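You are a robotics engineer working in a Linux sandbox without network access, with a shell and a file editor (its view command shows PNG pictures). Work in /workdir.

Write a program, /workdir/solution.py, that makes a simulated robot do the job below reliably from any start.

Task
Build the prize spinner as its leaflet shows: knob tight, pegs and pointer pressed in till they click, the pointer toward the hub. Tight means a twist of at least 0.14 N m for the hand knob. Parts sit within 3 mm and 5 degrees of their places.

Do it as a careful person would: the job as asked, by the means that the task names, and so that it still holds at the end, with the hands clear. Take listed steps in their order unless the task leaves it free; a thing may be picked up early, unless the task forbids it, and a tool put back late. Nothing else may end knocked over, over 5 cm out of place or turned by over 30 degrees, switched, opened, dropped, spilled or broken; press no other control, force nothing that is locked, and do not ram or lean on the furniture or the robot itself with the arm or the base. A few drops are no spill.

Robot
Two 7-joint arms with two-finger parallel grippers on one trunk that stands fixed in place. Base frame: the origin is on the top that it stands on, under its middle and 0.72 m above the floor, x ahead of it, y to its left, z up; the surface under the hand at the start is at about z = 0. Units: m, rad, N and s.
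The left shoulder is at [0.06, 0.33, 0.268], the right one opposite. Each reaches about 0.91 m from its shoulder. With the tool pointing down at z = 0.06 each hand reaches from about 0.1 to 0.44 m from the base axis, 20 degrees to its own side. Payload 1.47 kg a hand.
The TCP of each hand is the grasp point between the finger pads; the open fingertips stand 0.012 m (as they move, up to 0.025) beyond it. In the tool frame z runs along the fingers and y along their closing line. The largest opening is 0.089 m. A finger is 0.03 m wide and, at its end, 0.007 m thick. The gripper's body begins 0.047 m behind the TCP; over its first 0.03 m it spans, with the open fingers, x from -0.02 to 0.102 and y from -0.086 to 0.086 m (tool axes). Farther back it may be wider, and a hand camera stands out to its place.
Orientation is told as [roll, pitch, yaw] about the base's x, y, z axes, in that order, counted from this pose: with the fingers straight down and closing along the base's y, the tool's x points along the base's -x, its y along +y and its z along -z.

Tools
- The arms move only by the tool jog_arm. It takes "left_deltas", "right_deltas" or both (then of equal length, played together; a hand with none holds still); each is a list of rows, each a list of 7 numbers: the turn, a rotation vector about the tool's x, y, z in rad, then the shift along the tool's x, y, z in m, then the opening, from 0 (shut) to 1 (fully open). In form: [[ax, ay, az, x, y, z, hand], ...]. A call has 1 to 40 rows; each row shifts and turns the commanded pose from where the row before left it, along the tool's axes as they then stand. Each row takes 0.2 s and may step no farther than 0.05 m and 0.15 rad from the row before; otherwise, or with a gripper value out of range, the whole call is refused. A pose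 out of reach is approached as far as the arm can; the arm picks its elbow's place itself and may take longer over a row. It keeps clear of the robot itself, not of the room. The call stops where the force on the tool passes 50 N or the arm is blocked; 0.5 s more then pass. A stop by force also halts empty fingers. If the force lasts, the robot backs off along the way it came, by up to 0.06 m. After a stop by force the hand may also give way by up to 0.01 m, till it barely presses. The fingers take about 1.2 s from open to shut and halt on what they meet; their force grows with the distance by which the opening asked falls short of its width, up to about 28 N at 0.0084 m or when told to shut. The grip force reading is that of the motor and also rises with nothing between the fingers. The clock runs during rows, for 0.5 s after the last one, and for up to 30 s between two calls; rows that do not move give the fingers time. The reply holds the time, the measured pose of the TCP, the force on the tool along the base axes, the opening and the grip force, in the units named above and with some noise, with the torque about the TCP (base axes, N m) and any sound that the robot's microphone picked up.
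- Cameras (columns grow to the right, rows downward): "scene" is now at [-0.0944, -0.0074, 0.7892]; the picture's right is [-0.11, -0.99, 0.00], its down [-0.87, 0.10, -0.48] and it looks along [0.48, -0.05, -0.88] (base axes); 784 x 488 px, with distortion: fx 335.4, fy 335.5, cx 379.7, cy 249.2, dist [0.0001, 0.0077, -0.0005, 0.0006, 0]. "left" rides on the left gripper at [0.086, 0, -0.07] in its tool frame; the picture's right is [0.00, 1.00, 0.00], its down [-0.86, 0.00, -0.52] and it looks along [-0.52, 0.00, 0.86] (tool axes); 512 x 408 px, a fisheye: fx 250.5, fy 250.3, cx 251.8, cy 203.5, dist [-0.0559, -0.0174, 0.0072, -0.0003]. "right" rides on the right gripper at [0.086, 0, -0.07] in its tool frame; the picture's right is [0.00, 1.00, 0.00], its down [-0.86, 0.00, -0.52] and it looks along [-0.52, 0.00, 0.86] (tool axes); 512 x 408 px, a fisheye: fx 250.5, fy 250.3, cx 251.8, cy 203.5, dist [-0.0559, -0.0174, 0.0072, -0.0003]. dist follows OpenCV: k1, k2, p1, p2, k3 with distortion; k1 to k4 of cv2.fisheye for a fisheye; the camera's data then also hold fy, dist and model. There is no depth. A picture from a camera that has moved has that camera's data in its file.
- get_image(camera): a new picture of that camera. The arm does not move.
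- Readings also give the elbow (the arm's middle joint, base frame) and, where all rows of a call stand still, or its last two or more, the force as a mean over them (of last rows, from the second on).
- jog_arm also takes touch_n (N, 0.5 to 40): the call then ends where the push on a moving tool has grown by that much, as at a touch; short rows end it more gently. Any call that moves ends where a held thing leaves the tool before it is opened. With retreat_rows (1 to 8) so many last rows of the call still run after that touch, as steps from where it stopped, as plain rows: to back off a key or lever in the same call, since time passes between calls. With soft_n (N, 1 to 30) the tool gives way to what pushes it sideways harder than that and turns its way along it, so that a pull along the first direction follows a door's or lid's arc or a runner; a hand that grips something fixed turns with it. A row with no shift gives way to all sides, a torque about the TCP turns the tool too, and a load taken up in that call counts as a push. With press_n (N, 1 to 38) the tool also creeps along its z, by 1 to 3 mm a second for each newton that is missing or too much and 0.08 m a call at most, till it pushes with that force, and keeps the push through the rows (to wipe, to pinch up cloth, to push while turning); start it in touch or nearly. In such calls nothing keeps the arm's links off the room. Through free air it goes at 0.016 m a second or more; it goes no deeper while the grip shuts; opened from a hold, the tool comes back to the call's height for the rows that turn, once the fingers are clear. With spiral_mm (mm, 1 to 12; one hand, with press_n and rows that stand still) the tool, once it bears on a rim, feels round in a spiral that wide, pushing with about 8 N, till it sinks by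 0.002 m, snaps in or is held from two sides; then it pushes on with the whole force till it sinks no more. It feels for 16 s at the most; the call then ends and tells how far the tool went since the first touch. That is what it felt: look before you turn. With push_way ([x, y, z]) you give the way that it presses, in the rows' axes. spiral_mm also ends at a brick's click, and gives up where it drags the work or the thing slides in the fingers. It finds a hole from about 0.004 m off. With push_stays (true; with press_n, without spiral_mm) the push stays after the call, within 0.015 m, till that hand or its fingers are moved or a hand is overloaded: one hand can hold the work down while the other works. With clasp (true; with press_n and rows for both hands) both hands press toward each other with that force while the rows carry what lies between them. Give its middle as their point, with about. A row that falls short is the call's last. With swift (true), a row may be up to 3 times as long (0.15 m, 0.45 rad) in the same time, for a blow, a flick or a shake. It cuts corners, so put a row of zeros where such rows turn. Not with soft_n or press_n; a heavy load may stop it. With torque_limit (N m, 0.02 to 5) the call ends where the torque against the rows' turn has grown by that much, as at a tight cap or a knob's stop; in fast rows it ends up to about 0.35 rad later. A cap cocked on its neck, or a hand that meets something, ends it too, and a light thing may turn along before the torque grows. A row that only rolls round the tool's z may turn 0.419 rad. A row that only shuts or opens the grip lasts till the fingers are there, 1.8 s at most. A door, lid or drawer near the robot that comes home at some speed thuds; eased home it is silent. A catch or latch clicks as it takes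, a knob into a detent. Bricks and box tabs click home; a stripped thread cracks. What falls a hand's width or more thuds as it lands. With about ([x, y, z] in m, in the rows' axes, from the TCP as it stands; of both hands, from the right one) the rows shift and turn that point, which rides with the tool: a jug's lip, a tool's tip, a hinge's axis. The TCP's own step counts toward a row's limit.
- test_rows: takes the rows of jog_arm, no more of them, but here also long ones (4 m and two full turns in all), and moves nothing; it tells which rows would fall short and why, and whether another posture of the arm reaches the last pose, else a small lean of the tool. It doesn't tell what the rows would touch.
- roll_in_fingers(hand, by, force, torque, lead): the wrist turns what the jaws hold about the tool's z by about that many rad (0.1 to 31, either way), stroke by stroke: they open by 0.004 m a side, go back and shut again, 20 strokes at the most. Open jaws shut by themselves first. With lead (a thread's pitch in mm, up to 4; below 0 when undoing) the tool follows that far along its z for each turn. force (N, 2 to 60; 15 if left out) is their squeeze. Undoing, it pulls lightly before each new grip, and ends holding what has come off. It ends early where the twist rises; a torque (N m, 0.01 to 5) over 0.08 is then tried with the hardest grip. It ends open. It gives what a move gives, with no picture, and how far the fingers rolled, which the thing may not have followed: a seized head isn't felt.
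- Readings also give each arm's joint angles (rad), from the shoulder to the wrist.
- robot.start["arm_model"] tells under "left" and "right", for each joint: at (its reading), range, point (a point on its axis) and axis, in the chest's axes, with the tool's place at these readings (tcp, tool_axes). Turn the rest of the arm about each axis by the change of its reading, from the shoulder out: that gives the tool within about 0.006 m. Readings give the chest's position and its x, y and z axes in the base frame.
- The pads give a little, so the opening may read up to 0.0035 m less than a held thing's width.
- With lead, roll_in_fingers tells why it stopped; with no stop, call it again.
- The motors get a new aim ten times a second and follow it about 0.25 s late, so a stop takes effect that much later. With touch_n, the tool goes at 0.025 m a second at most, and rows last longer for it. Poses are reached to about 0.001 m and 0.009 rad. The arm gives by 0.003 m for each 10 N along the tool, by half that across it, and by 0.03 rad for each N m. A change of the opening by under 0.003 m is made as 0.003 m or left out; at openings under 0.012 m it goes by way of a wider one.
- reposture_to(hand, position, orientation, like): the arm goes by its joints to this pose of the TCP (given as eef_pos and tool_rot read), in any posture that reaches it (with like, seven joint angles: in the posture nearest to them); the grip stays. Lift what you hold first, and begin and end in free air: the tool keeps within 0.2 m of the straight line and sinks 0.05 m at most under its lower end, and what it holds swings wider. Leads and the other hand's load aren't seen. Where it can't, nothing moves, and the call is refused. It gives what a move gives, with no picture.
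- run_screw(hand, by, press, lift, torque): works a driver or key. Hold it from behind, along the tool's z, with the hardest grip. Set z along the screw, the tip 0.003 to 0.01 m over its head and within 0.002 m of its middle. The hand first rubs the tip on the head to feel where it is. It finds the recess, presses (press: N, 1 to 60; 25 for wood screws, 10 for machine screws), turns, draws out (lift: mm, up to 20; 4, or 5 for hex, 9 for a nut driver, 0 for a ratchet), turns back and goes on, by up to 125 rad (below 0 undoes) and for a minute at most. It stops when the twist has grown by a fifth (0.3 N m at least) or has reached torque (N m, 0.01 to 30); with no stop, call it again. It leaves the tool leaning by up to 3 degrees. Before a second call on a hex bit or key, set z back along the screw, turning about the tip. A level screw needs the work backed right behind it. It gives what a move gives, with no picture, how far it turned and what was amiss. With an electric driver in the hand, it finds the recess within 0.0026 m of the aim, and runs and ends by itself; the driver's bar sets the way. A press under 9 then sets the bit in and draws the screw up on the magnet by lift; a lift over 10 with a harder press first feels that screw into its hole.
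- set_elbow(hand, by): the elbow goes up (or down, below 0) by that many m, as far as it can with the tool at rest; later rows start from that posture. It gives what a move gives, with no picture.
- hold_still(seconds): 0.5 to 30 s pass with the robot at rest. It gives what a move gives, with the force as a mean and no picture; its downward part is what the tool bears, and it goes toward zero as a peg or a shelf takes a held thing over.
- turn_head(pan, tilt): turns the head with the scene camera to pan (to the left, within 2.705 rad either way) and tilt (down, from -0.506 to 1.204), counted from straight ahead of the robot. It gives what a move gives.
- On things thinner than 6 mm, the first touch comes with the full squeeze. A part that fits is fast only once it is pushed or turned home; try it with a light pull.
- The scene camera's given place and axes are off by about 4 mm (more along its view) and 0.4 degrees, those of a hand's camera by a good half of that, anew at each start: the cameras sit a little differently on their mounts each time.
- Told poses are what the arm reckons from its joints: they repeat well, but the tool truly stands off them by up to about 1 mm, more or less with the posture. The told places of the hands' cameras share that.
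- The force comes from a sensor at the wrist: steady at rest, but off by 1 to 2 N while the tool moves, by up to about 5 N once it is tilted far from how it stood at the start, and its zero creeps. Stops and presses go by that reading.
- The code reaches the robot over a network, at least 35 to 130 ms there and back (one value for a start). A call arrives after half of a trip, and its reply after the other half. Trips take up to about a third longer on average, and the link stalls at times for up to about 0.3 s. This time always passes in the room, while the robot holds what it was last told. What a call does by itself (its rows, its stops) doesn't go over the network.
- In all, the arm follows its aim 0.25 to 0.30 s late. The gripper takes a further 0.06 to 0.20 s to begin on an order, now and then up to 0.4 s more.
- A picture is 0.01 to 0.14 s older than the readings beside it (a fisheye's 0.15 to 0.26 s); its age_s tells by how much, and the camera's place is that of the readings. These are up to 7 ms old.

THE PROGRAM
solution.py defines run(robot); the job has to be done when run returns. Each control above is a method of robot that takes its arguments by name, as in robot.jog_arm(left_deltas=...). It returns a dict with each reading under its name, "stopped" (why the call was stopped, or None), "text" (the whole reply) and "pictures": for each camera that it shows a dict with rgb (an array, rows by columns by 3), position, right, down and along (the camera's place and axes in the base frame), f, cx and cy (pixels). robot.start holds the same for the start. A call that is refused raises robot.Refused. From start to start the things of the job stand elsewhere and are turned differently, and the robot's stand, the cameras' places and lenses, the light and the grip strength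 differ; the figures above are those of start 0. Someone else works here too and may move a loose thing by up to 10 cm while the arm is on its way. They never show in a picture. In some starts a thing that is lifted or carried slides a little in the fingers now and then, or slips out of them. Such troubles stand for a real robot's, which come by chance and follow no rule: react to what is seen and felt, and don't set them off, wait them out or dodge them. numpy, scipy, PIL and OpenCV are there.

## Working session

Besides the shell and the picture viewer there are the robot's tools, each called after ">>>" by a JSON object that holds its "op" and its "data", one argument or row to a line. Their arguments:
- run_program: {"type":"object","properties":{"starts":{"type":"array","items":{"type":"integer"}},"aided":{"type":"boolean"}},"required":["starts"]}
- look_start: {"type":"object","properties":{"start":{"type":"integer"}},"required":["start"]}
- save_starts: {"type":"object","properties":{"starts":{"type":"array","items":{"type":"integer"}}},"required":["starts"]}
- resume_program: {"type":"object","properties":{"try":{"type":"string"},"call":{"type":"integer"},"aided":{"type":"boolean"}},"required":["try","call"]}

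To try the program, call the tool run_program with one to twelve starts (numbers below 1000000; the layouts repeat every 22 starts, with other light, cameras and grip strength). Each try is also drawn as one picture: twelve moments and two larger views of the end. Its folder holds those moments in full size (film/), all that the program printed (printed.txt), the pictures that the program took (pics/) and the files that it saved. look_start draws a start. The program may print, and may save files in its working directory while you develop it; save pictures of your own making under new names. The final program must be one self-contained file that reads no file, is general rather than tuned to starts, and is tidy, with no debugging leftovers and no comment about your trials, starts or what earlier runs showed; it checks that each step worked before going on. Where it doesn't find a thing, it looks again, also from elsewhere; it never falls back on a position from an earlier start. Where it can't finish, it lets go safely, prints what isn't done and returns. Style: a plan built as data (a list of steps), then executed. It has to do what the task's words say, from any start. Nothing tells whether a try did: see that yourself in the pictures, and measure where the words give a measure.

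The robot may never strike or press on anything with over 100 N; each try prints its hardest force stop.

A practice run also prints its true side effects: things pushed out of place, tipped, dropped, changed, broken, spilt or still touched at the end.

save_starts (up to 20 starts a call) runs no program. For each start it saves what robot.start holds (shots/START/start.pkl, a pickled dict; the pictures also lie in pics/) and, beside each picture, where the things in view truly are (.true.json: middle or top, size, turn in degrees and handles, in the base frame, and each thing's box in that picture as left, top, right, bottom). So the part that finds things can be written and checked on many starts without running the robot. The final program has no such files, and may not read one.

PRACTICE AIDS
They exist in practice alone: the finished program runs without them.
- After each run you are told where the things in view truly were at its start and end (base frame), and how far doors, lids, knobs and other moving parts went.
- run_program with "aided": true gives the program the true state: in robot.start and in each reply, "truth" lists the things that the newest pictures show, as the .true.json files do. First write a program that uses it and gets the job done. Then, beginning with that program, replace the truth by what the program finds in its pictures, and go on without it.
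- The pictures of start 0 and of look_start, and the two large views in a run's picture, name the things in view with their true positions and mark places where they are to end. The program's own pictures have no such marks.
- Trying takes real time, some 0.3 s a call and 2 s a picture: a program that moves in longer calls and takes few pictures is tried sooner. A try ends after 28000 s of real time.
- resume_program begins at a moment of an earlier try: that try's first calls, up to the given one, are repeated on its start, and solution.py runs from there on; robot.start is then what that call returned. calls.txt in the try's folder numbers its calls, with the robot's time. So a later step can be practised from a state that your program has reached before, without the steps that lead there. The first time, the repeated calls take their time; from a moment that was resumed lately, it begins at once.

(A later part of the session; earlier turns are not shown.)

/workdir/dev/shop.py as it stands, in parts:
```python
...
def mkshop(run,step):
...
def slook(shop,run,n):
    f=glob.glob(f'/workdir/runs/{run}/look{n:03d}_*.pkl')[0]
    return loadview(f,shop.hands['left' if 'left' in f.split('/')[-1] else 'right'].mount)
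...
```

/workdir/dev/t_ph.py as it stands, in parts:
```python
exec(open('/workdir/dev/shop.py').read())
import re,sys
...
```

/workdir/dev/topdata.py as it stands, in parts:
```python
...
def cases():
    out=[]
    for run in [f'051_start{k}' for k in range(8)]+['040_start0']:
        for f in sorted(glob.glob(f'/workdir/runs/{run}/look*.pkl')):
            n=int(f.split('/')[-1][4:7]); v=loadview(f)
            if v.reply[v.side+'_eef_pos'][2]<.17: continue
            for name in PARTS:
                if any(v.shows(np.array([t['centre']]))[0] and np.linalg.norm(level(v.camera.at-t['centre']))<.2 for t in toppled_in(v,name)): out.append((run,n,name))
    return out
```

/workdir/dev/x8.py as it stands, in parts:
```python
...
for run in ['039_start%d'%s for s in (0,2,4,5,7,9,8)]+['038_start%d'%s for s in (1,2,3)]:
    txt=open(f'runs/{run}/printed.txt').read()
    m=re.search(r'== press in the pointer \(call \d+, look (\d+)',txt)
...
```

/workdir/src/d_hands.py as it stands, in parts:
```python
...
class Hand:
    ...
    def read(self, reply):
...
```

>>> {"op": "run_program", "data": {
  "starts": [0,1,2,3,4,5,6,7,8,9,10,11],
  "aided": true
}}

```text
start 0: the program ran to its end; ended at 157 s after 111 calls; force stops 0; side effects: none; picture: runs/067_start0/film.png
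truly, at the start (base frame, m): spinner plinth middle [0.304, -0.084, 0.055], turned -91.0 degrees; axle collar middle [0.233, 0.322, 0.019], turned -91.0 degrees; thrust bearing middle [0.232, 0.247, 0.017], turned -91.0 degrees; thick washer middle [0.366, -0.402, 0.022], turned -91.0 degrees; painted wheel middle [0.405, 0.268, 0.026], turned -91.0 degrees; wheel peg middle [0.222, -0.228, 0.029], turned -1.0 degrees; wheel peg middle [0.222, -0.286, 0.029], turned -1.0 degrees; wheel peg middle [0.221, -0.344, 0.029], turned -1.0 degrees; wheel peg middle [0.221, -0.402, 0.029], turned -1.0 degrees; wheel peg middle [0.282, -0.228, 0.029], turned -1.0 degrees; wheel peg middle [0.282, -0.286, 0.029], turned -1.0 degrees; wheel peg middle [0.281, -0.344, 0.029], turned -1.0 degrees; wheel peg middle [0.281, -0.402, 0.029], turned -1.0 degrees; hand knob middle [0.367, -0.324, 0.023], turned -1.0 degrees; wheel pointer middle [0.366, -0.244, 0.046], turned -91.0 degrees; spinner board middle [0.344, -0.034, 0.013], turned -91.0 degrees
truly, at the end (base frame, m): spinner plinth middle [0.304, -0.084, 0.055], turned -91.0 degrees; axle collar middle [0.279, -0.083, 0.043], turned -109.0 degrees; thrust bearing middle [0.279, -0.083, 0.055], turned -87.0 degrees; thick washer middle [0.366, -0.402, 0.022], turned -91.0 degrees; painted wheel middle [0.278, -0.029, 0.078], turned -91.0 degrees; wheel peg middle [0.222, -0.228, 0.029], turned -1.0 degrees; wheel peg middle [0.222, -0.286, 0.029], turned -1.0 degrees; wheel peg middle [0.221, -0.344, 0.029], turned -1.0 degrees; wheel peg middle [0.221, -0.402, 0.029], turned -1.0 degrees; wheel peg middle [0.282, -0.228, 0.029], turned -1.0 degrees; wheel peg middle [0.282, -0.286, 0.029], turned -1.0 degrees;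 wheel peg middle [0.281, -0.344, 0.029], turned -1.0 degrees; wheel peg middle [0.281, -0.402, 0.029], turned -1.0 degrees; hand knob middle [0.367, -0.324, 0.023], turned -1.0 degrees; wheel pointer middle [0.366, -0.244, 0.046], turned -91.0 degrees; spinner board middle [0.344, -0.034, 0.013], turned -91.0 degrees

start 1: the program ran to its end; ended at 161 s after 107 calls; force stops 0; side effects: none; picture: runs/067_start1/film.png
truly, at the start (base frame, m): spinner plinth middle [0.296, -0.073, 0.055], turned -91.0 degrees; axle collar middle [0.229, 0.334, 0.019], turned -91.0 degrees; thrust bearing middle [0.227, 0.259, 0.017], turned -91.0 degrees; thick washer middle [0.354, -0.392, 0.022], turned -91.0 degrees; painted wheel middle [0.401, 0.278, 0.026], turned -91.0 degrees; wheel peg middle [0.213, -0.216, 0.029], turned -1.0 degrees; wheel peg middle [0.211, -0.274, 0.029], turned -1.0 degrees; wheel peg middle [0.21, -0.332, 0.029], turned -1.0 degrees; wheel peg middle [0.209, -0.39, 0.029], turned -1.0 degrees; wheel peg middle [0.273, -0.217, 0.029], turned -1.0 degrees; wheel peg middle [0.271, -0.275, 0.029], turned -1.0 degrees; wheel peg middle [0.27, -0.333, 0.029], turned -1.0 degrees; wheel peg middle [0.269, -0.391, 0.029], turned -1.0 degrees; hand knob middle [0.356, -0.314, 0.023], turned -1.0 degrees; wheel pointer middle [0.356, -0.234, 0.046], turned -91.0 degrees; spinner board middle [0.337, -0.024, 0.013], turned -91.0 degrees
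truly, at the end (base frame, m): spinner plinth middle [0.296, -0.073, 0.055], turned -91.0 degrees; axle collar middle [0.271, -0.072, 0.043], turned -111.0 degrees; thrust bearing middle [0.271, -0.072, 0.055], turned -90.0 degrees; thick washer middle [0.354, -0.392, 0.022], turned -91.0 degrees; painted wheel middle [0.289, 0.094, 0.039], turned -91.0 degrees; wheel peg middle [0.213, -0.216, 0.029], turned -1.0 degrees; wheel peg middle [0.211, -0.274, 0.029], turned -1.0 degrees; wheel peg middle [0.21, -0.332, 0.029], turned -1.0 degrees; wheel peg middle [0.209, -0.39, 0.029], turned -1.0 degrees; wheel peg middle [0.273, -0.217, 0.029], turned -1.0 degrees; wheel peg middle [0.271, -0.275, 0.029], turned -1.0 degrees; wheel peg middle [0.27, -0.333, 0.029], turned -1.0 degrees; wheel peg middle [0.269, -0.391, 0.029], turned -1.0 degrees; hand knob middle [0.356, -0.314, 0.023], turned -1.0 degrees; wheel pointer middle [0.356, -0.234, 0.046], turned -91.0 degrees; spinner board middle [0.337, -0.024, 0.013], turned -91.0 degrees

start 2: the program ran to its end; ended at 170 s after 124 calls; force stops 0; side effects: none; picture: runs/067_start2/film.png
truly, at the start (base frame, m): spinner plinth middle [0.323, -0.092, 0.055], turned -90.0 degrees; axle collar middle [0.249, 0.313, 0.019], turned -90.0 degrees; thrust bearing middle [0.249, 0.238, 0.017], turned -90.0 degrees; thick washer middle [0.388, -0.41, 0.022], turned -90.0 degrees; painted wheel middle [0.422, 0.261, 0.026], turned -90.0 degrees; wheel peg middle [0.243, -0.237, 0.029], turned 0.0 degrees; wheel peg middle [0.243, -0.295, 0.029], turned 0.0 degrees; wheel peg middle [0.243, -0.353, 0.029], turned 0.0 degrees; wheel peg middle [0.243, -0.411, 0.029], turned 0.0 degrees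; wheel peg middle [0.303, -0.237, 0.029], turned 0.0 degrees; wheel peg middle [0.303, -0.295, 0.029], turned 0.0 degrees; wheel peg middle [0.303, -0.353, 0.029], turned 0.0 degrees; wheel peg middle [0.303, -0.411, 0.029], turned 0.0 degrees; hand knob middle [0.388, -0.332, 0.023], turned 0.0 degrees; wheel pointer middle [0.387, -0.252, 0.046], turned -90.0 degrees; spinner board middle [0.364, -0.042, 0.013], turned -90.0 degrees
truly, at the end (base frame, m): spinner plinth middle [0.323, -0.092, 0.055], turned -90.0 degrees; thick washer middle [0.388, -0.41, 0.022], turned -90.0 degrees; painted wheel middle [0.298, -0.092, 0.072], turned -90.0 degrees; wheel peg middle [0.243, -0.237, 0.029], turned 0.0 degrees; wheel peg middle [0.243, -0.295, 0.029], turned 0.0 degrees; wheel peg middle [0.243, -0.353, 0.029], turned 0.0 degrees; wheel peg middle [0.243, -0.411, 0.029], turned 0.0 degrees; wheel peg middle [0.303, -0.237, 0.029], turned 0.0 degrees; wheel peg middle [0.303, -0.295, 0.029], turned 0.0 degrees; wheel peg middle [0.303, -0.353, 0.029], turned 0.0 degrees; wheel peg middle [0.303, -0.411, 0.029], turned 0.0 degrees; hand knob middle [0.388, -0.332, 0.023], turned 0.0 degrees; wheel pointer middle [0.387, -0.252, 0.046], turned -90.0 degrees; spinner board middle [0.364, -0.042, 0.013], turned -90.0 degrees; leaflet middle [0.632, -0.27, 0.133], turned -90.0 degrees; leaflet middle [0.632, 0.17, 0.133], turned -90.0 degrees

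start 3: the program ran to its end; ended at 174 s after 122 calls; force stops 0; side effects: none; picture: runs/067_start3/film.png
truly, at the start (base frame, m): spinner plinth middle [0.299, -0.072, 0.055], turned -91.0 degrees; axle collar middle [0.229, 0.334, 0.019], turned -91.0 degrees; thrust bearing middle [0.228, 0.259, 0.017], turned -91.0 degrees; thick washer middle [0.359, -0.391, 0.022], turned -91.0 degrees; painted wheel middle [0.402, 0.28, 0.026], turned -91.0 degrees; wheel peg middle [0.217, -0.216, 0.029], turned -1.0 degrees; wheel peg middle [0.216, -0.274, 0.029], turned -1.0 degrees; wheel peg middle [0.215, -0.332, 0.029], turned -1.0 degrees; wheel peg middle [0.214, -0.39, 0.029], turned -1.0 degrees; wheel peg middle [0.277, -0.217, 0.029], turned -1.0 degrees; wheel peg middle [0.276, -0.275, 0.029], turned -1.0 degrees; wheel peg middle [0.275, -0.333, 0.029], turned -1.0 degrees; wheel peg middle [0.274, -0.391, 0.029], turned -1.0 degrees; hand knob middle [0.36, -0.313, 0.023], turned -1.0 degrees; wheel pointer middle [0.36, -0.233, 0.046], turned -91.0 degrees; spinner board middle [0.339, -0.023, 0.013], turned -91.0 degrees
truly, at the end (base frame, m): spinner plinth middle [0.298, -0.072, 0.055], turned -91.0 degrees; thick washer middle [0.359, -0.391, 0.022], turned -91.0 degrees; painted wheel middle [0.273, -0.071, 0.072], turned -91.0 degrees; wheel peg middle [0.217, -0.216, 0.029], turned -1.0 degrees; wheel peg middle [0.216, -0.274, 0.029], turned -1.0 degrees; wheel peg middle [0.215, -0.332, 0.029], turned -1.0 degrees; wheel peg middle [0.214, -0.39, 0.029], turned -1.0 degrees; wheel peg middle [0.277, -0.217, 0.029], turned -1.0 degrees; wheel peg middle [0.276, -0.275, 0.029], turned -1.0 degrees; wheel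 peg middle [0.275, -0.333, 0.029], turned -1.0 degrees; wheel peg middle [0.274, -0.391, 0.029], turned -1.0 degrees; hand knob middle [0.36, -0.313, 0.023], turned -1.0 degrees; wheel pointer middle [0.36, -0.233, 0.046], turned -91.0 degrees; spinner board middle [0.339, -0.023, 0.013], turned -91.0 degrees; leaflet middle [0.632, -0.22, 0.133], turned -90.0 degrees

start 4: the program ran to its end; ended at 162 s after 109 calls; force stops 0; side effects: none; picture: runs/067_start4/film.png
truly, at the start (base frame, m): spinner plinth middle [0.322, -0.085, 0.055], turned -90.0 degrees; axle collar middle [0.246, 0.32, 0.019], turned -90.0 degrees; thrust bearing middle [0.246, 0.245, 0.017], turned -90.0 degrees; thick washer middle [0.388, -0.403, 0.022], turned -90.0 degrees; painted wheel middle [0.419, 0.268, 0.026], turned -90.0 degrees; wheel peg middle [0.242, -0.23, 0.029], turned 0.0 degrees; wheel peg middle [0.243, -0.288, 0.029], turned 0.0 degrees; wheel peg middle [0.243, -0.346, 0.029], turned 0.0 degrees; wheel peg middle [0.243, -0.404, 0.029], turned 0.0 degrees; wheel peg middle [0.302, -0.23, 0.029], turned 0.0 degrees; wheel peg middle [0.303, -0.288, 0.029], turned 0.0 degrees; wheel peg middle [0.303, -0.346, 0.029], turned 0.0 degrees; wheel peg middle [0.303, -0.404, 0.029], turned 0.0 degrees; hand knob middle [0.388, -0.325, 0.023], turned 0.0 degrees; wheel pointer middle [0.386, -0.245, 0.046], turned -90.0 degrees; spinner board middle [0.362, -0.035, 0.013], turned -90.0 degrees
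truly, at the end (base frame, m): spinner plinth middle [0.322, -0.085, 0.055], turned -90.0 degrees; axle collar middle [0.297, -0.086, 0.043], turned -102.0 degrees; thrust bearing middle [0.297, -0.085, 0.055], turned -85.0 degrees; thick washer middle [0.388, -0.403, 0.022], turned -90.0 degrees; painted wheel middle [0.314, 0.079, 0.039], turned -90.0 degrees; wheel peg middle [0.242, -0.23, 0.029], turned 0.0 degrees; wheel peg middle [0.243, -0.288, 0.029], turned 0.0 degrees; wheel peg middle [0.243, -0.346, 0.029], turned 0.0 degrees; wheel peg middle [0.243, -0.404, 0.029], turned 0.0 degrees; wheel peg middle [0.302, -0.23, 0.029], turned 0.0 degrees; wheel peg middle [0.303, -0.288, 0.029], turned 0.0 degrees; wheel peg middle [0.303, -0.346, 0.029], turned 0.0 degrees; wheel peg middle [0.303, -0.404, 0.029], turned 0.0 degrees; hand knob middle [0.388, -0.325, 0.023], turned 0.0 degrees; wheel pointer middle [0.386, -0.245, 0.046], turned -90.0 degrees; spinner board middle [0.362, -0.035, 0.013], turned -90.0 degrees

start 5: the program ran to its end; ended at 172 s after 116 calls; force stops 0; side effects: none; picture: runs/067_start5/film.png
truly, at the start (base frame, m): spinner plinth middle [0.302, -0.073, 0.055], turned -88.0 degrees; axle collar middle [0.21, 0.328, 0.019], turned -88.0 degrees; thrust bearing middle [0.213, 0.253, 0.017], turned -88.0 degrees; thick washer middle [0.38, -0.388, 0.022], turned -88.0 degrees; painted wheel middle [0.385, 0.283, 0.026], turned -88.0 degrees; wheel peg middle [0.228, -0.222, 0.029], turned 2.0 degrees; wheel peg middle [0.231, -0.28, 0.029], turned 2.0 degrees; wheel peg middle [0.233, -0.338, 0.029], turned 2.0 degrees; wheel peg middle [0.236, -0.396, 0.029], turned 2.0 degrees; wheel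 peg middle [0.288, -0.219, 0.029], turned 2.0 degrees; wheel peg middle [0.291, -0.277, 0.029], turned 2.0 degrees; wheel peg middle [0.293, -0.335, 0.029], turned 2.0 degrees; wheel peg middle [0.296, -0.393, 0.029], turned 2.0 degrees; hand knob middle [0.377, -0.31, 0.023], turned 2.0 degrees; wheel pointer middle [0.372, -0.231, 0.046], turned -88.0 degrees; spinner board middle [0.34, -0.022, 0.013], turned -88.0 degrees
truly, at the end (base frame, m): spinner plinth middle [0.302, -0.073, 0.055], turned -88.0 degrees; axle collar middle [0.277, -0.074, 0.043], turned -105.0 degrees; thrust bearing middle [0.277, -0.075, 0.055], turned -79.0 degrees; thick washer middle [0.38, -0.388, 0.022], turned -88.0 degrees; painted wheel middle [0.277, 0.033, 0.046], turned -88.0 degrees; wheel peg middle [0.228, -0.222, 0.029], turned 2.0 degrees; wheel peg middle [0.231, -0.28, 0.029], turned 2.0 degrees; wheel peg middle [0.233, -0.338, 0.029], turned 2.0 degrees; wheel peg middle [0.236, -0.396, 0.029], turned 2.0 degrees; wheel peg middle [0.288, -0.219, 0.029], turned 2.0 degrees; wheel peg middle [0.291, -0.277, 0.029], turned 2.0 degrees; wheel peg middle [0.293, -0.335, 0.029], turned 2.0 degrees; wheel peg middle [0.296, -0.393, 0.029], turned 2.0 degrees; hand knob middle [0.377, -0.31, 0.023], turned 2.0 degrees; wheel pointer middle [0.372, -0.231, 0.046], turned -88.0 degrees; spinner board middle [0.34, -0.022, 0.013], turned -88.0 degrees

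start 6: the program ran to its end; ended at 166 s after 112 calls; force stops 0; side effects: none; picture: runs/067_start6/film.png
truly, at the start (base frame, m): spinner plinth middle [0.318, -0.094, 0.055], turned -90.0 degrees; axle collar middle [0.24, 0.31, 0.019], turned -90.0 degrees; thrust bearing middle [0.241, 0.235, 0.017], turned -90.0 degrees; thick washer middle [0.384, -0.412, 0.022], turned -90.0 degrees; painted wheel middle [0.414, 0.259, 0.026], turned -90.0 degrees; wheel peg middle [0.238, -0.24, 0.029], turned 0.0 degrees; wheel peg middle [0.239, -0.298, 0.029], turned 0.0 degrees; wheel peg middle [0.239, -0.356, 0.029], turned 0.0 degrees; wheel peg middle [0.239, -0.414, 0.029], turned 0.0 degrees; wheel peg middle [0.298, -0.24, 0.029], turned 0.0 degrees; wheel peg middle [0.299, -0.298, 0.029], turned 0.0 degrees; wheel peg middle [0.299, -0.356, 0.029], turned 0.0 degrees; wheel peg middle [0.299, -0.414, 0.029], turned 0.0 degrees; hand knob middle [0.384, -0.334, 0.023], turned 0.0 degrees; wheel pointer middle [0.382, -0.254, 0.046], turned -90.0 degrees; spinner board middle [0.357, -0.044, 0.013], turned -90.0 degrees
truly, at the end (base frame, m): spinner plinth middle [0.318, -0.094, 0.055], turned -90.0 degrees; axle collar middle [0.293, -0.094, 0.043], turned -96.0 degrees; thrust bearing middle [0.293, -0.095, 0.055], turned -82.0 degrees; thick washer middle [0.384, -0.412, 0.022], turned -90.0 degrees; painted wheel middle [0.292, 0.035, 0.043], turned -89.0 degrees; wheel peg middle [0.238, -0.24, 0.029], turned 0.0 degrees; wheel peg middle [0.239, -0.298, 0.029], turned 0.0 degrees; wheel peg middle [0.239, -0.356, 0.029], turned 0.0 degrees; wheel peg middle [0.239, -0.414, 0.029], turned 0.0 degrees; wheel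 peg middle [0.298, -0.24, 0.029], turned 0.0 degrees; wheel peg middle [0.299, -0.298, 0.029], turned 0.0 degrees; wheel peg middle [0.299, -0.356, 0.029], turned 0.0 degrees; wheel peg middle [0.299, -0.414, 0.029], turned 0.0 degrees; hand knob middle [0.384, -0.334, 0.023], turned 0.0 degrees; wheel pointer middle [0.382, -0.254, 0.046], turned -90.0 degrees; spinner board middle [0.357, -0.044, 0.013], turned -90.0 degrees

start 7: the program ran to its end; ended at 217 s after 136 calls; force stops 0; side effects: none; picture: runs/067_start7/film.png
truly, at the start (base frame, m): spinner plinth middle [0.305, -0.073, 0.055], turned -92.0 degrees; axle collar middle [0.241, 0.334, 0.019], turned -92.0 degrees; thrust bearing middle [0.239, 0.259, 0.017], turned -92.0 degrees; thick washer middle [0.361, -0.392, 0.022], turned -92.0 degrees; painted wheel middle [0.412, 0.277, 0.026], turned -92.0 degrees; wheel peg middle [0.221, -0.216, 0.029], turned -2.0 degrees; wheel peg middle [0.22, -0.274, 0.029], turned -2.0 degrees; wheel peg middle [0.218, -0.332, 0.029], turned -2.0 degrees; wheel peg middle [0.216, -0.39, 0.029], turned -2.0 degrees; wheel peg middle [0.281, -0.217, 0.029], turned -2.0 degrees; wheel peg middle [0.28, -0.275, 0.029], turned -2.0 degrees; wheel peg middle [0.278, -0.333, 0.029], turned -2.0 degrees; wheel peg middle [0.276, -0.391, 0.029], turned -2.0 degrees; hand knob middle [0.363, -0.314, 0.023], turned -2.0 degrees; wheel pointer middle [0.364, -0.234, 0.046], turned -92.0 degrees; spinner board middle [0.346, -0.024, 0.013], turned -92.0 degrees
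truly, at the end (base frame, m): spinner plinth middle [0.305, -0.073, 0.055], turned -92.0 degrees; axle collar middle [0.28, -0.072, 0.043], turned -114.0 degrees; thrust bearing middle [0.28, -0.072, 0.055], turned 161.0 degrees; thick washer middle [0.361, -0.392, 0.022], turned -92.0 degrees; painted wheel middle [0.28, 0.058, 0.042], turned -90.0 degrees; wheel peg middle [0.221, -0.216, 0.029], turned -2.0 degrees; wheel peg middle [0.22, -0.274, 0.029], turned -2.0 degrees; wheel peg middle [0.218, -0.332, 0.029], turned -2.0 degrees; wheel peg middle [0.216, -0.39, 0.029], turned -2.0 degrees; wheel peg middle [0.281, -0.217, 0.029], turned -2.0 degrees; wheel peg middle [0.28, -0.275, 0.029], turned -2.0 degrees; wheel peg middle [0.278, -0.333, 0.029], turned -2.0 degrees; wheel peg middle [0.276, -0.391, 0.029], turned -2.0 degrees; hand knob middle [0.363, -0.314, 0.023], turned -2.0 degrees; wheel pointer middle [0.364, -0.234, 0.046], turned -92.0 degrees; spinner board middle [0.346, -0.024, 0.013], turned -92.0 degrees

start 8: the program ran to its end; ended at 166 s after 123 calls; force stops 0; side effects: none; picture: runs/067_start8/film.png
truly, at the start (base frame, m): spinner plinth middle [0.31, -0.084, 0.055], turned -90.0 degrees; axle collar middle [0.233, 0.32, 0.019], turned -90.0 degrees; thrust bearing middle [0.233, 0.245, 0.017], turned -90.0 degrees; thick washer middle [0.376, -0.402, 0.022], turned -90.0 degrees; painted wheel middle [0.406, 0.269, 0.026], turned -90.0 degrees; wheel peg middle [0.23, -0.23, 0.029], turned 0.0 degrees; wheel peg middle [0.231, -0.288, 0.029], turned 0.0 degrees; wheel peg middle [0.231, -0.346, 0.029], turned 0.0 degrees; wheel peg middle [0.231, -0.404, 0.029], turned 0.0 degrees;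 wheel peg middle [0.29, -0.23, 0.029], turned 0.0 degrees; wheel peg middle [0.291, -0.288, 0.029], turned 0.0 degrees; wheel peg middle [0.291, -0.346, 0.029], turned 0.0 degrees; wheel peg middle [0.291, -0.404, 0.029], turned 0.0 degrees; hand knob middle [0.376, -0.324, 0.023], turned 0.0 degrees; wheel pointer middle [0.374, -0.244, 0.046], turned -90.0 degrees; spinner board middle [0.35, -0.034, 0.013], turned -90.0 degrees
truly, at the end (base frame, m): spinner plinth middle [0.31, -0.085, 0.055], turned -90.0 degrees; thick washer middle [0.376, -0.402, 0.022], turned -90.0 degrees; painted wheel middle [0.285, -0.085, 0.072], turned -90.0 degrees; wheel peg middle [0.23, -0.23, 0.029], turned 0.0 degrees; wheel peg middle [0.231, -0.288, 0.029], turned 0.0 degrees; wheel peg middle [0.231, -0.346, 0.029], turned 0.0 degrees; wheel peg middle [0.231, -0.404, 0.029], turned 0.0 degrees; wheel peg middle [0.29, -0.23, 0.029], turned 0.0 degrees; wheel peg middle [0.291, -0.288, 0.029], turned 0.0 degrees; wheel peg middle [0.291, -0.346, 0.029], turned 0.0 degrees; wheel peg middle [0.291, -0.404, 0.029], turned 0.0 degrees; hand knob middle [0.376, -0.324, 0.023], turned 0.0 degrees; wheel pointer middle [0.374, -0.244, 0.046], turned -90.0 degrees; spinner board middle [0.35, -0.034, 0.013], turned -90.0 degrees; leaflet middle [0.63, -0.285, 0.133], turned -90.0 degrees; leaflet middle [0.632, 0.17, 0.133], turned -90.0 degrees

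start 9: the program ran to its end; ended at 172 s after 116 calls; force stops 0; side effects: none; picture: runs/067_start9/film.png
truly, at the start (base frame, m): spinner plinth middle [0.314, -0.082, 0.055], turned -90.0 degrees; axle collar middle [0.237, 0.323, 0.019], turned -90.0 degrees; thrust bearing middle [0.237, 0.248, 0.017], turned -90.0 degrees; thick washer middle [0.381, -0.4, 0.022], turned -90.0 degrees; painted wheel middle [0.41, 0.272, 0.026], turned -90.0 degrees; wheel peg middle [0.235, -0.227, 0.029], turned 0.0 degrees; wheel peg middle [0.236, -0.285, 0.029], turned 0.0 degrees; wheel peg middle [0.236, -0.343, 0.029], turned 0.0 degrees; wheel peg middle [0.236, -0.401, 0.029], turned 0.0 degrees; wheel peg middle [0.295, -0.227, 0.029], turned 0.0 degrees; wheel peg middle [0.296, -0.285, 0.029], turned 0.0 degrees; wheel peg middle [0.296, -0.343, 0.029], turned 0.0 degrees; wheel peg middle [0.296, -0.401, 0.029], turned 0.0 degrees; hand knob middle [0.381, -0.322, 0.023], turned 0.0 degrees; wheel pointer middle [0.379, -0.242, 0.046], turned -90.0 degrees; spinner board middle [0.354, -0.032, 0.013], turned -90.0 degrees
truly, at the end (base frame, m): spinner plinth middle [0.314, -0.082, 0.055], turned -90.0 degrees; axle collar middle [0.29, -0.082, 0.043], turned -102.0 degrees; thrust bearing middle [0.289, -0.082, 0.055], turned -84.0 degrees; thick washer middle [0.381, -0.4, 0.022], turned -90.0 degrees; painted wheel middle [0.29, 0.011, 0.067], turned -90.0 degrees; wheel peg middle [0.235, -0.227, 0.029], turned 0.0 degrees; wheel peg middle [0.236, -0.285, 0.029], turned 0.0 degrees; wheel peg middle [0.236, -0.343, 0.029], turned 0.0 degrees; wheel peg middle [0.236, -0.401, 0.029], turned 0.0 degrees; wheel peg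 middle [0.295, -0.227, 0.029], turned 0.0 degrees; wheel peg middle [0.296, -0.285, 0.029], turned 0.0 degrees; wheel peg middle [0.296, -0.343, 0.029], turned 0.0 degrees; wheel peg middle [0.296, -0.401, 0.029], turned 0.0 degrees; hand knob middle [0.381, -0.322, 0.023], turned 0.0 degrees; wheel pointer middle [0.379, -0.242, 0.046], turned -90.0 degrees; spinner board middle [0.354, -0.032, 0.013], turned -90.0 degrees

start 10: the program ran to its end; ended at 160 s after 109 calls; force stops 0; side effects: none; picture: runs/067_start10/film.png
truly, at the start (base frame, m): spinner plinth middle [0.317, -0.091, 0.055], turned -91.0 degrees; axle collar middle [0.25, 0.315, 0.019], turned -91.0 degrees; thrust bearing middle [0.248, 0.24, 0.017], turned -91.0 degrees; thick washer middle [0.375, -0.41, 0.022], turned -91.0 degrees; painted wheel middle [0.421, 0.26, 0.026], turned -91.0 degrees; wheel peg middle [0.234, -0.235, 0.029], turned -1.0 degrees; wheel peg middle [0.233, -0.293, 0.029], turned -1.0 degrees; wheel peg middle [0.231, -0.351, 0.029], turned -1.0 degrees; wheel peg middle [0.23, -0.409, 0.029], turned -1.0 degrees; wheel peg middle [0.294, -0.236, 0.029], turned -1.0 degrees; wheel peg middle [0.293, -0.294, 0.029], turned -1.0 degrees; wheel peg middle [0.291, -0.352, 0.029], turned -1.0 degrees; wheel peg middle [0.29, -0.41, 0.029], turned -1.0 degrees; hand knob middle [0.377, -0.332, 0.023], turned -1.0 degrees; wheel pointer middle [0.377, -0.252, 0.046], turned -91.0 degrees; spinner board middle [0.358, -0.042, 0.013], turned -91.0 degrees
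truly, at the end (base frame, m): spinner plinth middle [0.317, -0.091, 0.055], turned -91.0 degrees; axle collar middle [0.291, -0.091, 0.043], turned -102.0 degrees; thrust bearing middle [0.291, -0.091, 0.055], turned -86.0 degrees; thick washer middle [0.375, -0.41, 0.022], turned -91.0 degrees; painted wheel middle [0.292, -0.036, 0.078], turned -91.0 degrees; wheel peg middle [0.234, -0.235, 0.029], turned -1.0 degrees; wheel peg middle [0.233, -0.293, 0.029], turned -1.0 degrees; wheel peg middle [0.231, -0.351, 0.029], turned -1.0 degrees; wheel peg middle [0.23, -0.409, 0.029], turned -1.0 degrees; wheel peg middle [0.294, -0.236, 0.029], turned -1.0 degrees; wheel peg middle [0.293, -0.294, 0.029], turned -1.0 degrees; wheel peg middle [0.291, -0.352, 0.029], turned -1.0 degrees; wheel peg middle [0.29, -0.41, 0.029], turned -1.0 degrees; hand knob middle [0.377, -0.332, 0.023], turned -1.0 degrees; wheel pointer middle [0.377, -0.252, 0.046], turned -91.0 degrees; spinner board middle [0.358, -0.042, 0.013], turned -91.0 degrees

start 11: the program ran to its end; ended at 196 s after 126 calls; force stops 0; side effects: none; picture: runs/067_start11/film.png
truly, at the start (base frame, m): spinner plinth middle [0.309, -0.078, 0.055], turned -87.0 degrees; axle collar middle [0.213, 0.323, 0.019], turned -87.0 degrees; thrust bearing middle [0.216, 0.248, 0.017], turned -87.0 degrees; thick washer middle [0.39, -0.392, 0.022], turned -87.0 degrees; painted wheel middle [0.388, 0.28, 0.026], turned -87.0 degrees; wheel peg middle [0.236, -0.227, 0.029], turned 3.0 degrees; wheel peg middle [0.239, -0.285, 0.029], turned 3.0 degrees; wheel peg middle [0.242, -0.343, 0.029], turned 3.0 degrees; wheel peg middle [0.245, -0.4, 0.029], turned 3.0 degrees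; wheel peg middle [0.296, -0.224, 0.029], turned 3.0 degrees; wheel peg middle [0.299, -0.282, 0.029], turned 3.0 degrees; wheel peg middle [0.302, -0.339, 0.029], turned 3.0 degrees; wheel peg middle [0.305, -0.397, 0.029], turned 3.0 degrees; hand knob middle [0.386, -0.314, 0.023], turned 3.0 degrees; wheel pointer middle [0.38, -0.234, 0.046], turned -87.0 degrees; spinner board middle [0.346, -0.026, 0.013], turned -87.0 degrees
truly, at the end (base frame, m): spinner plinth middle [0.309, -0.078, 0.055], turned -87.0 degrees; axle collar middle [0.283, -0.079, 0.043], turned 143.0 degrees; thrust bearing middle [0.284, -0.079, 0.055], turned -87.0 degrees; thick washer middle [0.39, -0.392, 0.022], turned -87.0 degrees; painted wheel middle [0.288, 0.029, 0.046], turned -85.0 degrees; wheel peg middle [0.236, -0.227, 0.029], turned 3.0 degrees; wheel peg middle [0.239, -0.285, 0.029], turned 3.0 degrees; wheel peg middle [0.242, -0.343, 0.029], turned 3.0 degrees; wheel peg middle [0.245, -0.4, 0.029], turned 3.0 degrees; wheel peg middle [0.296, -0.224, 0.029], turned 3.0 degrees; wheel peg middle [0.299, -0.282, 0.029], turned 3.0 degrees; wheel peg middle [0.302, -0.339, 0.029], turned 3.0 degrees; wheel peg middle [0.305, -0.397, 0.029], turned 3.0 degrees; hand knob middle [0.386, -0.314, 0.023], turned 3.0 degrees; wheel pointer middle [0.38, -0.234, 0.046], turned -87.0 degrees; spinner board middle [0.346, -0.026, 0.013], turned -87.0 degrees
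```

```bash
cd /workdir; for d in runs/067_*; do echo "## $d"; grep -A14 "^DROP" $d/printed.txt | grep -E "^DROP|^put|^look|found wheel|Not done|gripped" | cut -c1-170 | head -8; done
```

```text
## runs/067_start0
DROP [1] 3 4 [('plinth', [304, -84, 55], 0), ('bearing', [279, -83, 55], 0), ('wheel', [278, -29, 78], 35)]
put the wheel on the axle: the wheel slipped out of the fingers
put the wheel on the axle: no wheel could be found and picked up
## runs/067_start1
DROP [0] 6 7 [('plinth', [296, -73, 55], 0), ('bearing', [271, -72, 55], 0), ('wheel', [289, 94, 39], 8)]
put the wheel on the axle: the wheel slipped out of the fingers
put the wheel on the axle: no wheel could be found and picked up
## runs/067_start10
DROP [1] 3 4 [('plinth', [317, -91, 55], 0), ('bearing', [291, -91, 55], 0), ('wheel', [292, -36, 78], 35)]
put the wheel on the axle: the wheel slipped out of the fingers
look again: the plinth is not to be seen
put the wheel on the axle: no wheel could be found and picked up
look again: the plinth is not to be seen
## runs/067_start11
DROP [1] 1 4 [('plinth', [309, -78, 55], 0), ('bearing', [284, -79, 55], 0), ('wheel', [288, 29, 46], 13)]
put the wheel on the axle: the wheel slipped out of the fingers
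put the wheel on the axle: no wheel could be found and picked up
## runs/067_start2
DROP [0] 5 7 [('plinth', [323, -92, 55], 0), ('bearing', [298, -92, 55], 0), ('wheel', [336, 109, 26], 0)]
put the wheel on the axle: the wheel slipped out of the fingers
    found wheel [(336.3, 108.5, 11.9, 0.99)]
    found wheel [(336.6, 108.4, 12.3, 0.98)]
    found wheel [(336.6, 108.7, 12.4, 0.99)]
  gripped 0.0356 [-0.0231  0.5485  0.0245]
## runs/067_start3
DROP [0] 4 7 [('plinth', [298, -72, 55], 0), ('bearing', [273, -71, 55], 0), ('wheel', [326, 152, 26], 0)]
put the wheel on the axle: the wheel slipped out of the fingers
    found wheel [(326.6, 152.0, 11.3, 0.92)]
    found wheel [(326.0, 151.9, 12.2, 0.95)]
    found wheel [(326.4, 151.7, 12.7, 0.95)]
  gripped 0.0361 [ 0.3583  0.0149 -0.5609]
## runs/067_start4
DROP [0] 6 7 [('plinth', [322, -85, 55], 0), ('bearing', [297, -85, 55], 0), ('wheel', [314, 79, 39], 8)]
put the wheel on the axle: the wheel slipped out of the fingers
    found wheel [(313.4, 77.3, 17.2, 0.66)]
## runs/067_start5
DROP [1] 1 4 [('plinth', [302, -73, 55], 0), ('bearing', [277, -75, 55], 0), ('wheel', [277, 33, 46], 13)]
put the wheel on the axle: the wheel slipped out of the fingers
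put the wheel on the axle: no wheel could be found and picked up
## runs/067_start6
DROP [1] 1 4 [('plinth', [318, -94, 55], 0), ('bearing', [293, -95, 55], 0), ('wheel', [292, 35, 43], 10)]
put the wheel on the axle: the wheel slipped out of the fingers
put the wheel on the axle: no wheel could be found and picked up
## runs/067_start7
DROP [1] 0 4 [('plinth', [305, -73, 55], 0), ('bearing', [280, -72, 55], 0), ('wheel', [280, 58, 42], 10)]
put the wheel on the axle: the wheel slipped out of the fingers
put the wheel on the axle: no wheel could be found and picked up
## runs/067_start8
DROP [0] 5 7 [('plinth', [310, -85, 55], 0), ('bearing', [285, -85, 55], 0), ('wheel', [329, 124, 26], 0)]
put the wheel on the axle: the wheel slipped out of the fingers
    found wheel [(328.6, 124.2, 11.8, 0.97)]
    found wheel [(328.7, 124.0, 12.0, 0.97)]
    found wheel [(328.7, 124.1, 12.4, 0.98)]
  gripped 0.0356 [ 0.0409 -0.2943 -0.1703]
## runs/067_start9
DROP [1] 2 4 [('plinth', [314, -82, 55], 0), ('bearing', [289, -82, 55], 0), ('wheel', [290, 11, 67], 27)]
put the wheel on the axle: the wheel slipped out of the fingers
put the wheel on the axle: no wheel could be found and picked up
```

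```bash
cd /workdir; python3 - <<'E'
exec(open('/workdir/dev/shop.py').read())
ims=[]
for run in ('067_start0','067_start5','067_start9'):
    txt=open(f'runs/{run}/printed.txt').read(); n=int(re.findall(r'T look (\d+)',txt[txt.index('DROP'):])[0])
    shop=mkshop(run,4); print(run,n,len(glob.glob(f'runs/{run}/look*')))
    ims.append(np.hstack([slook(shop,run,k).image for k in (n,n+1,n+3)]))
cv2.imwrite('v/wd.png',np.vstack(ims)[...,::-1].astype(np.uint8))
E
```

```text
067_start0 22 32
067_start5 22 32
067_start9 22 32
```

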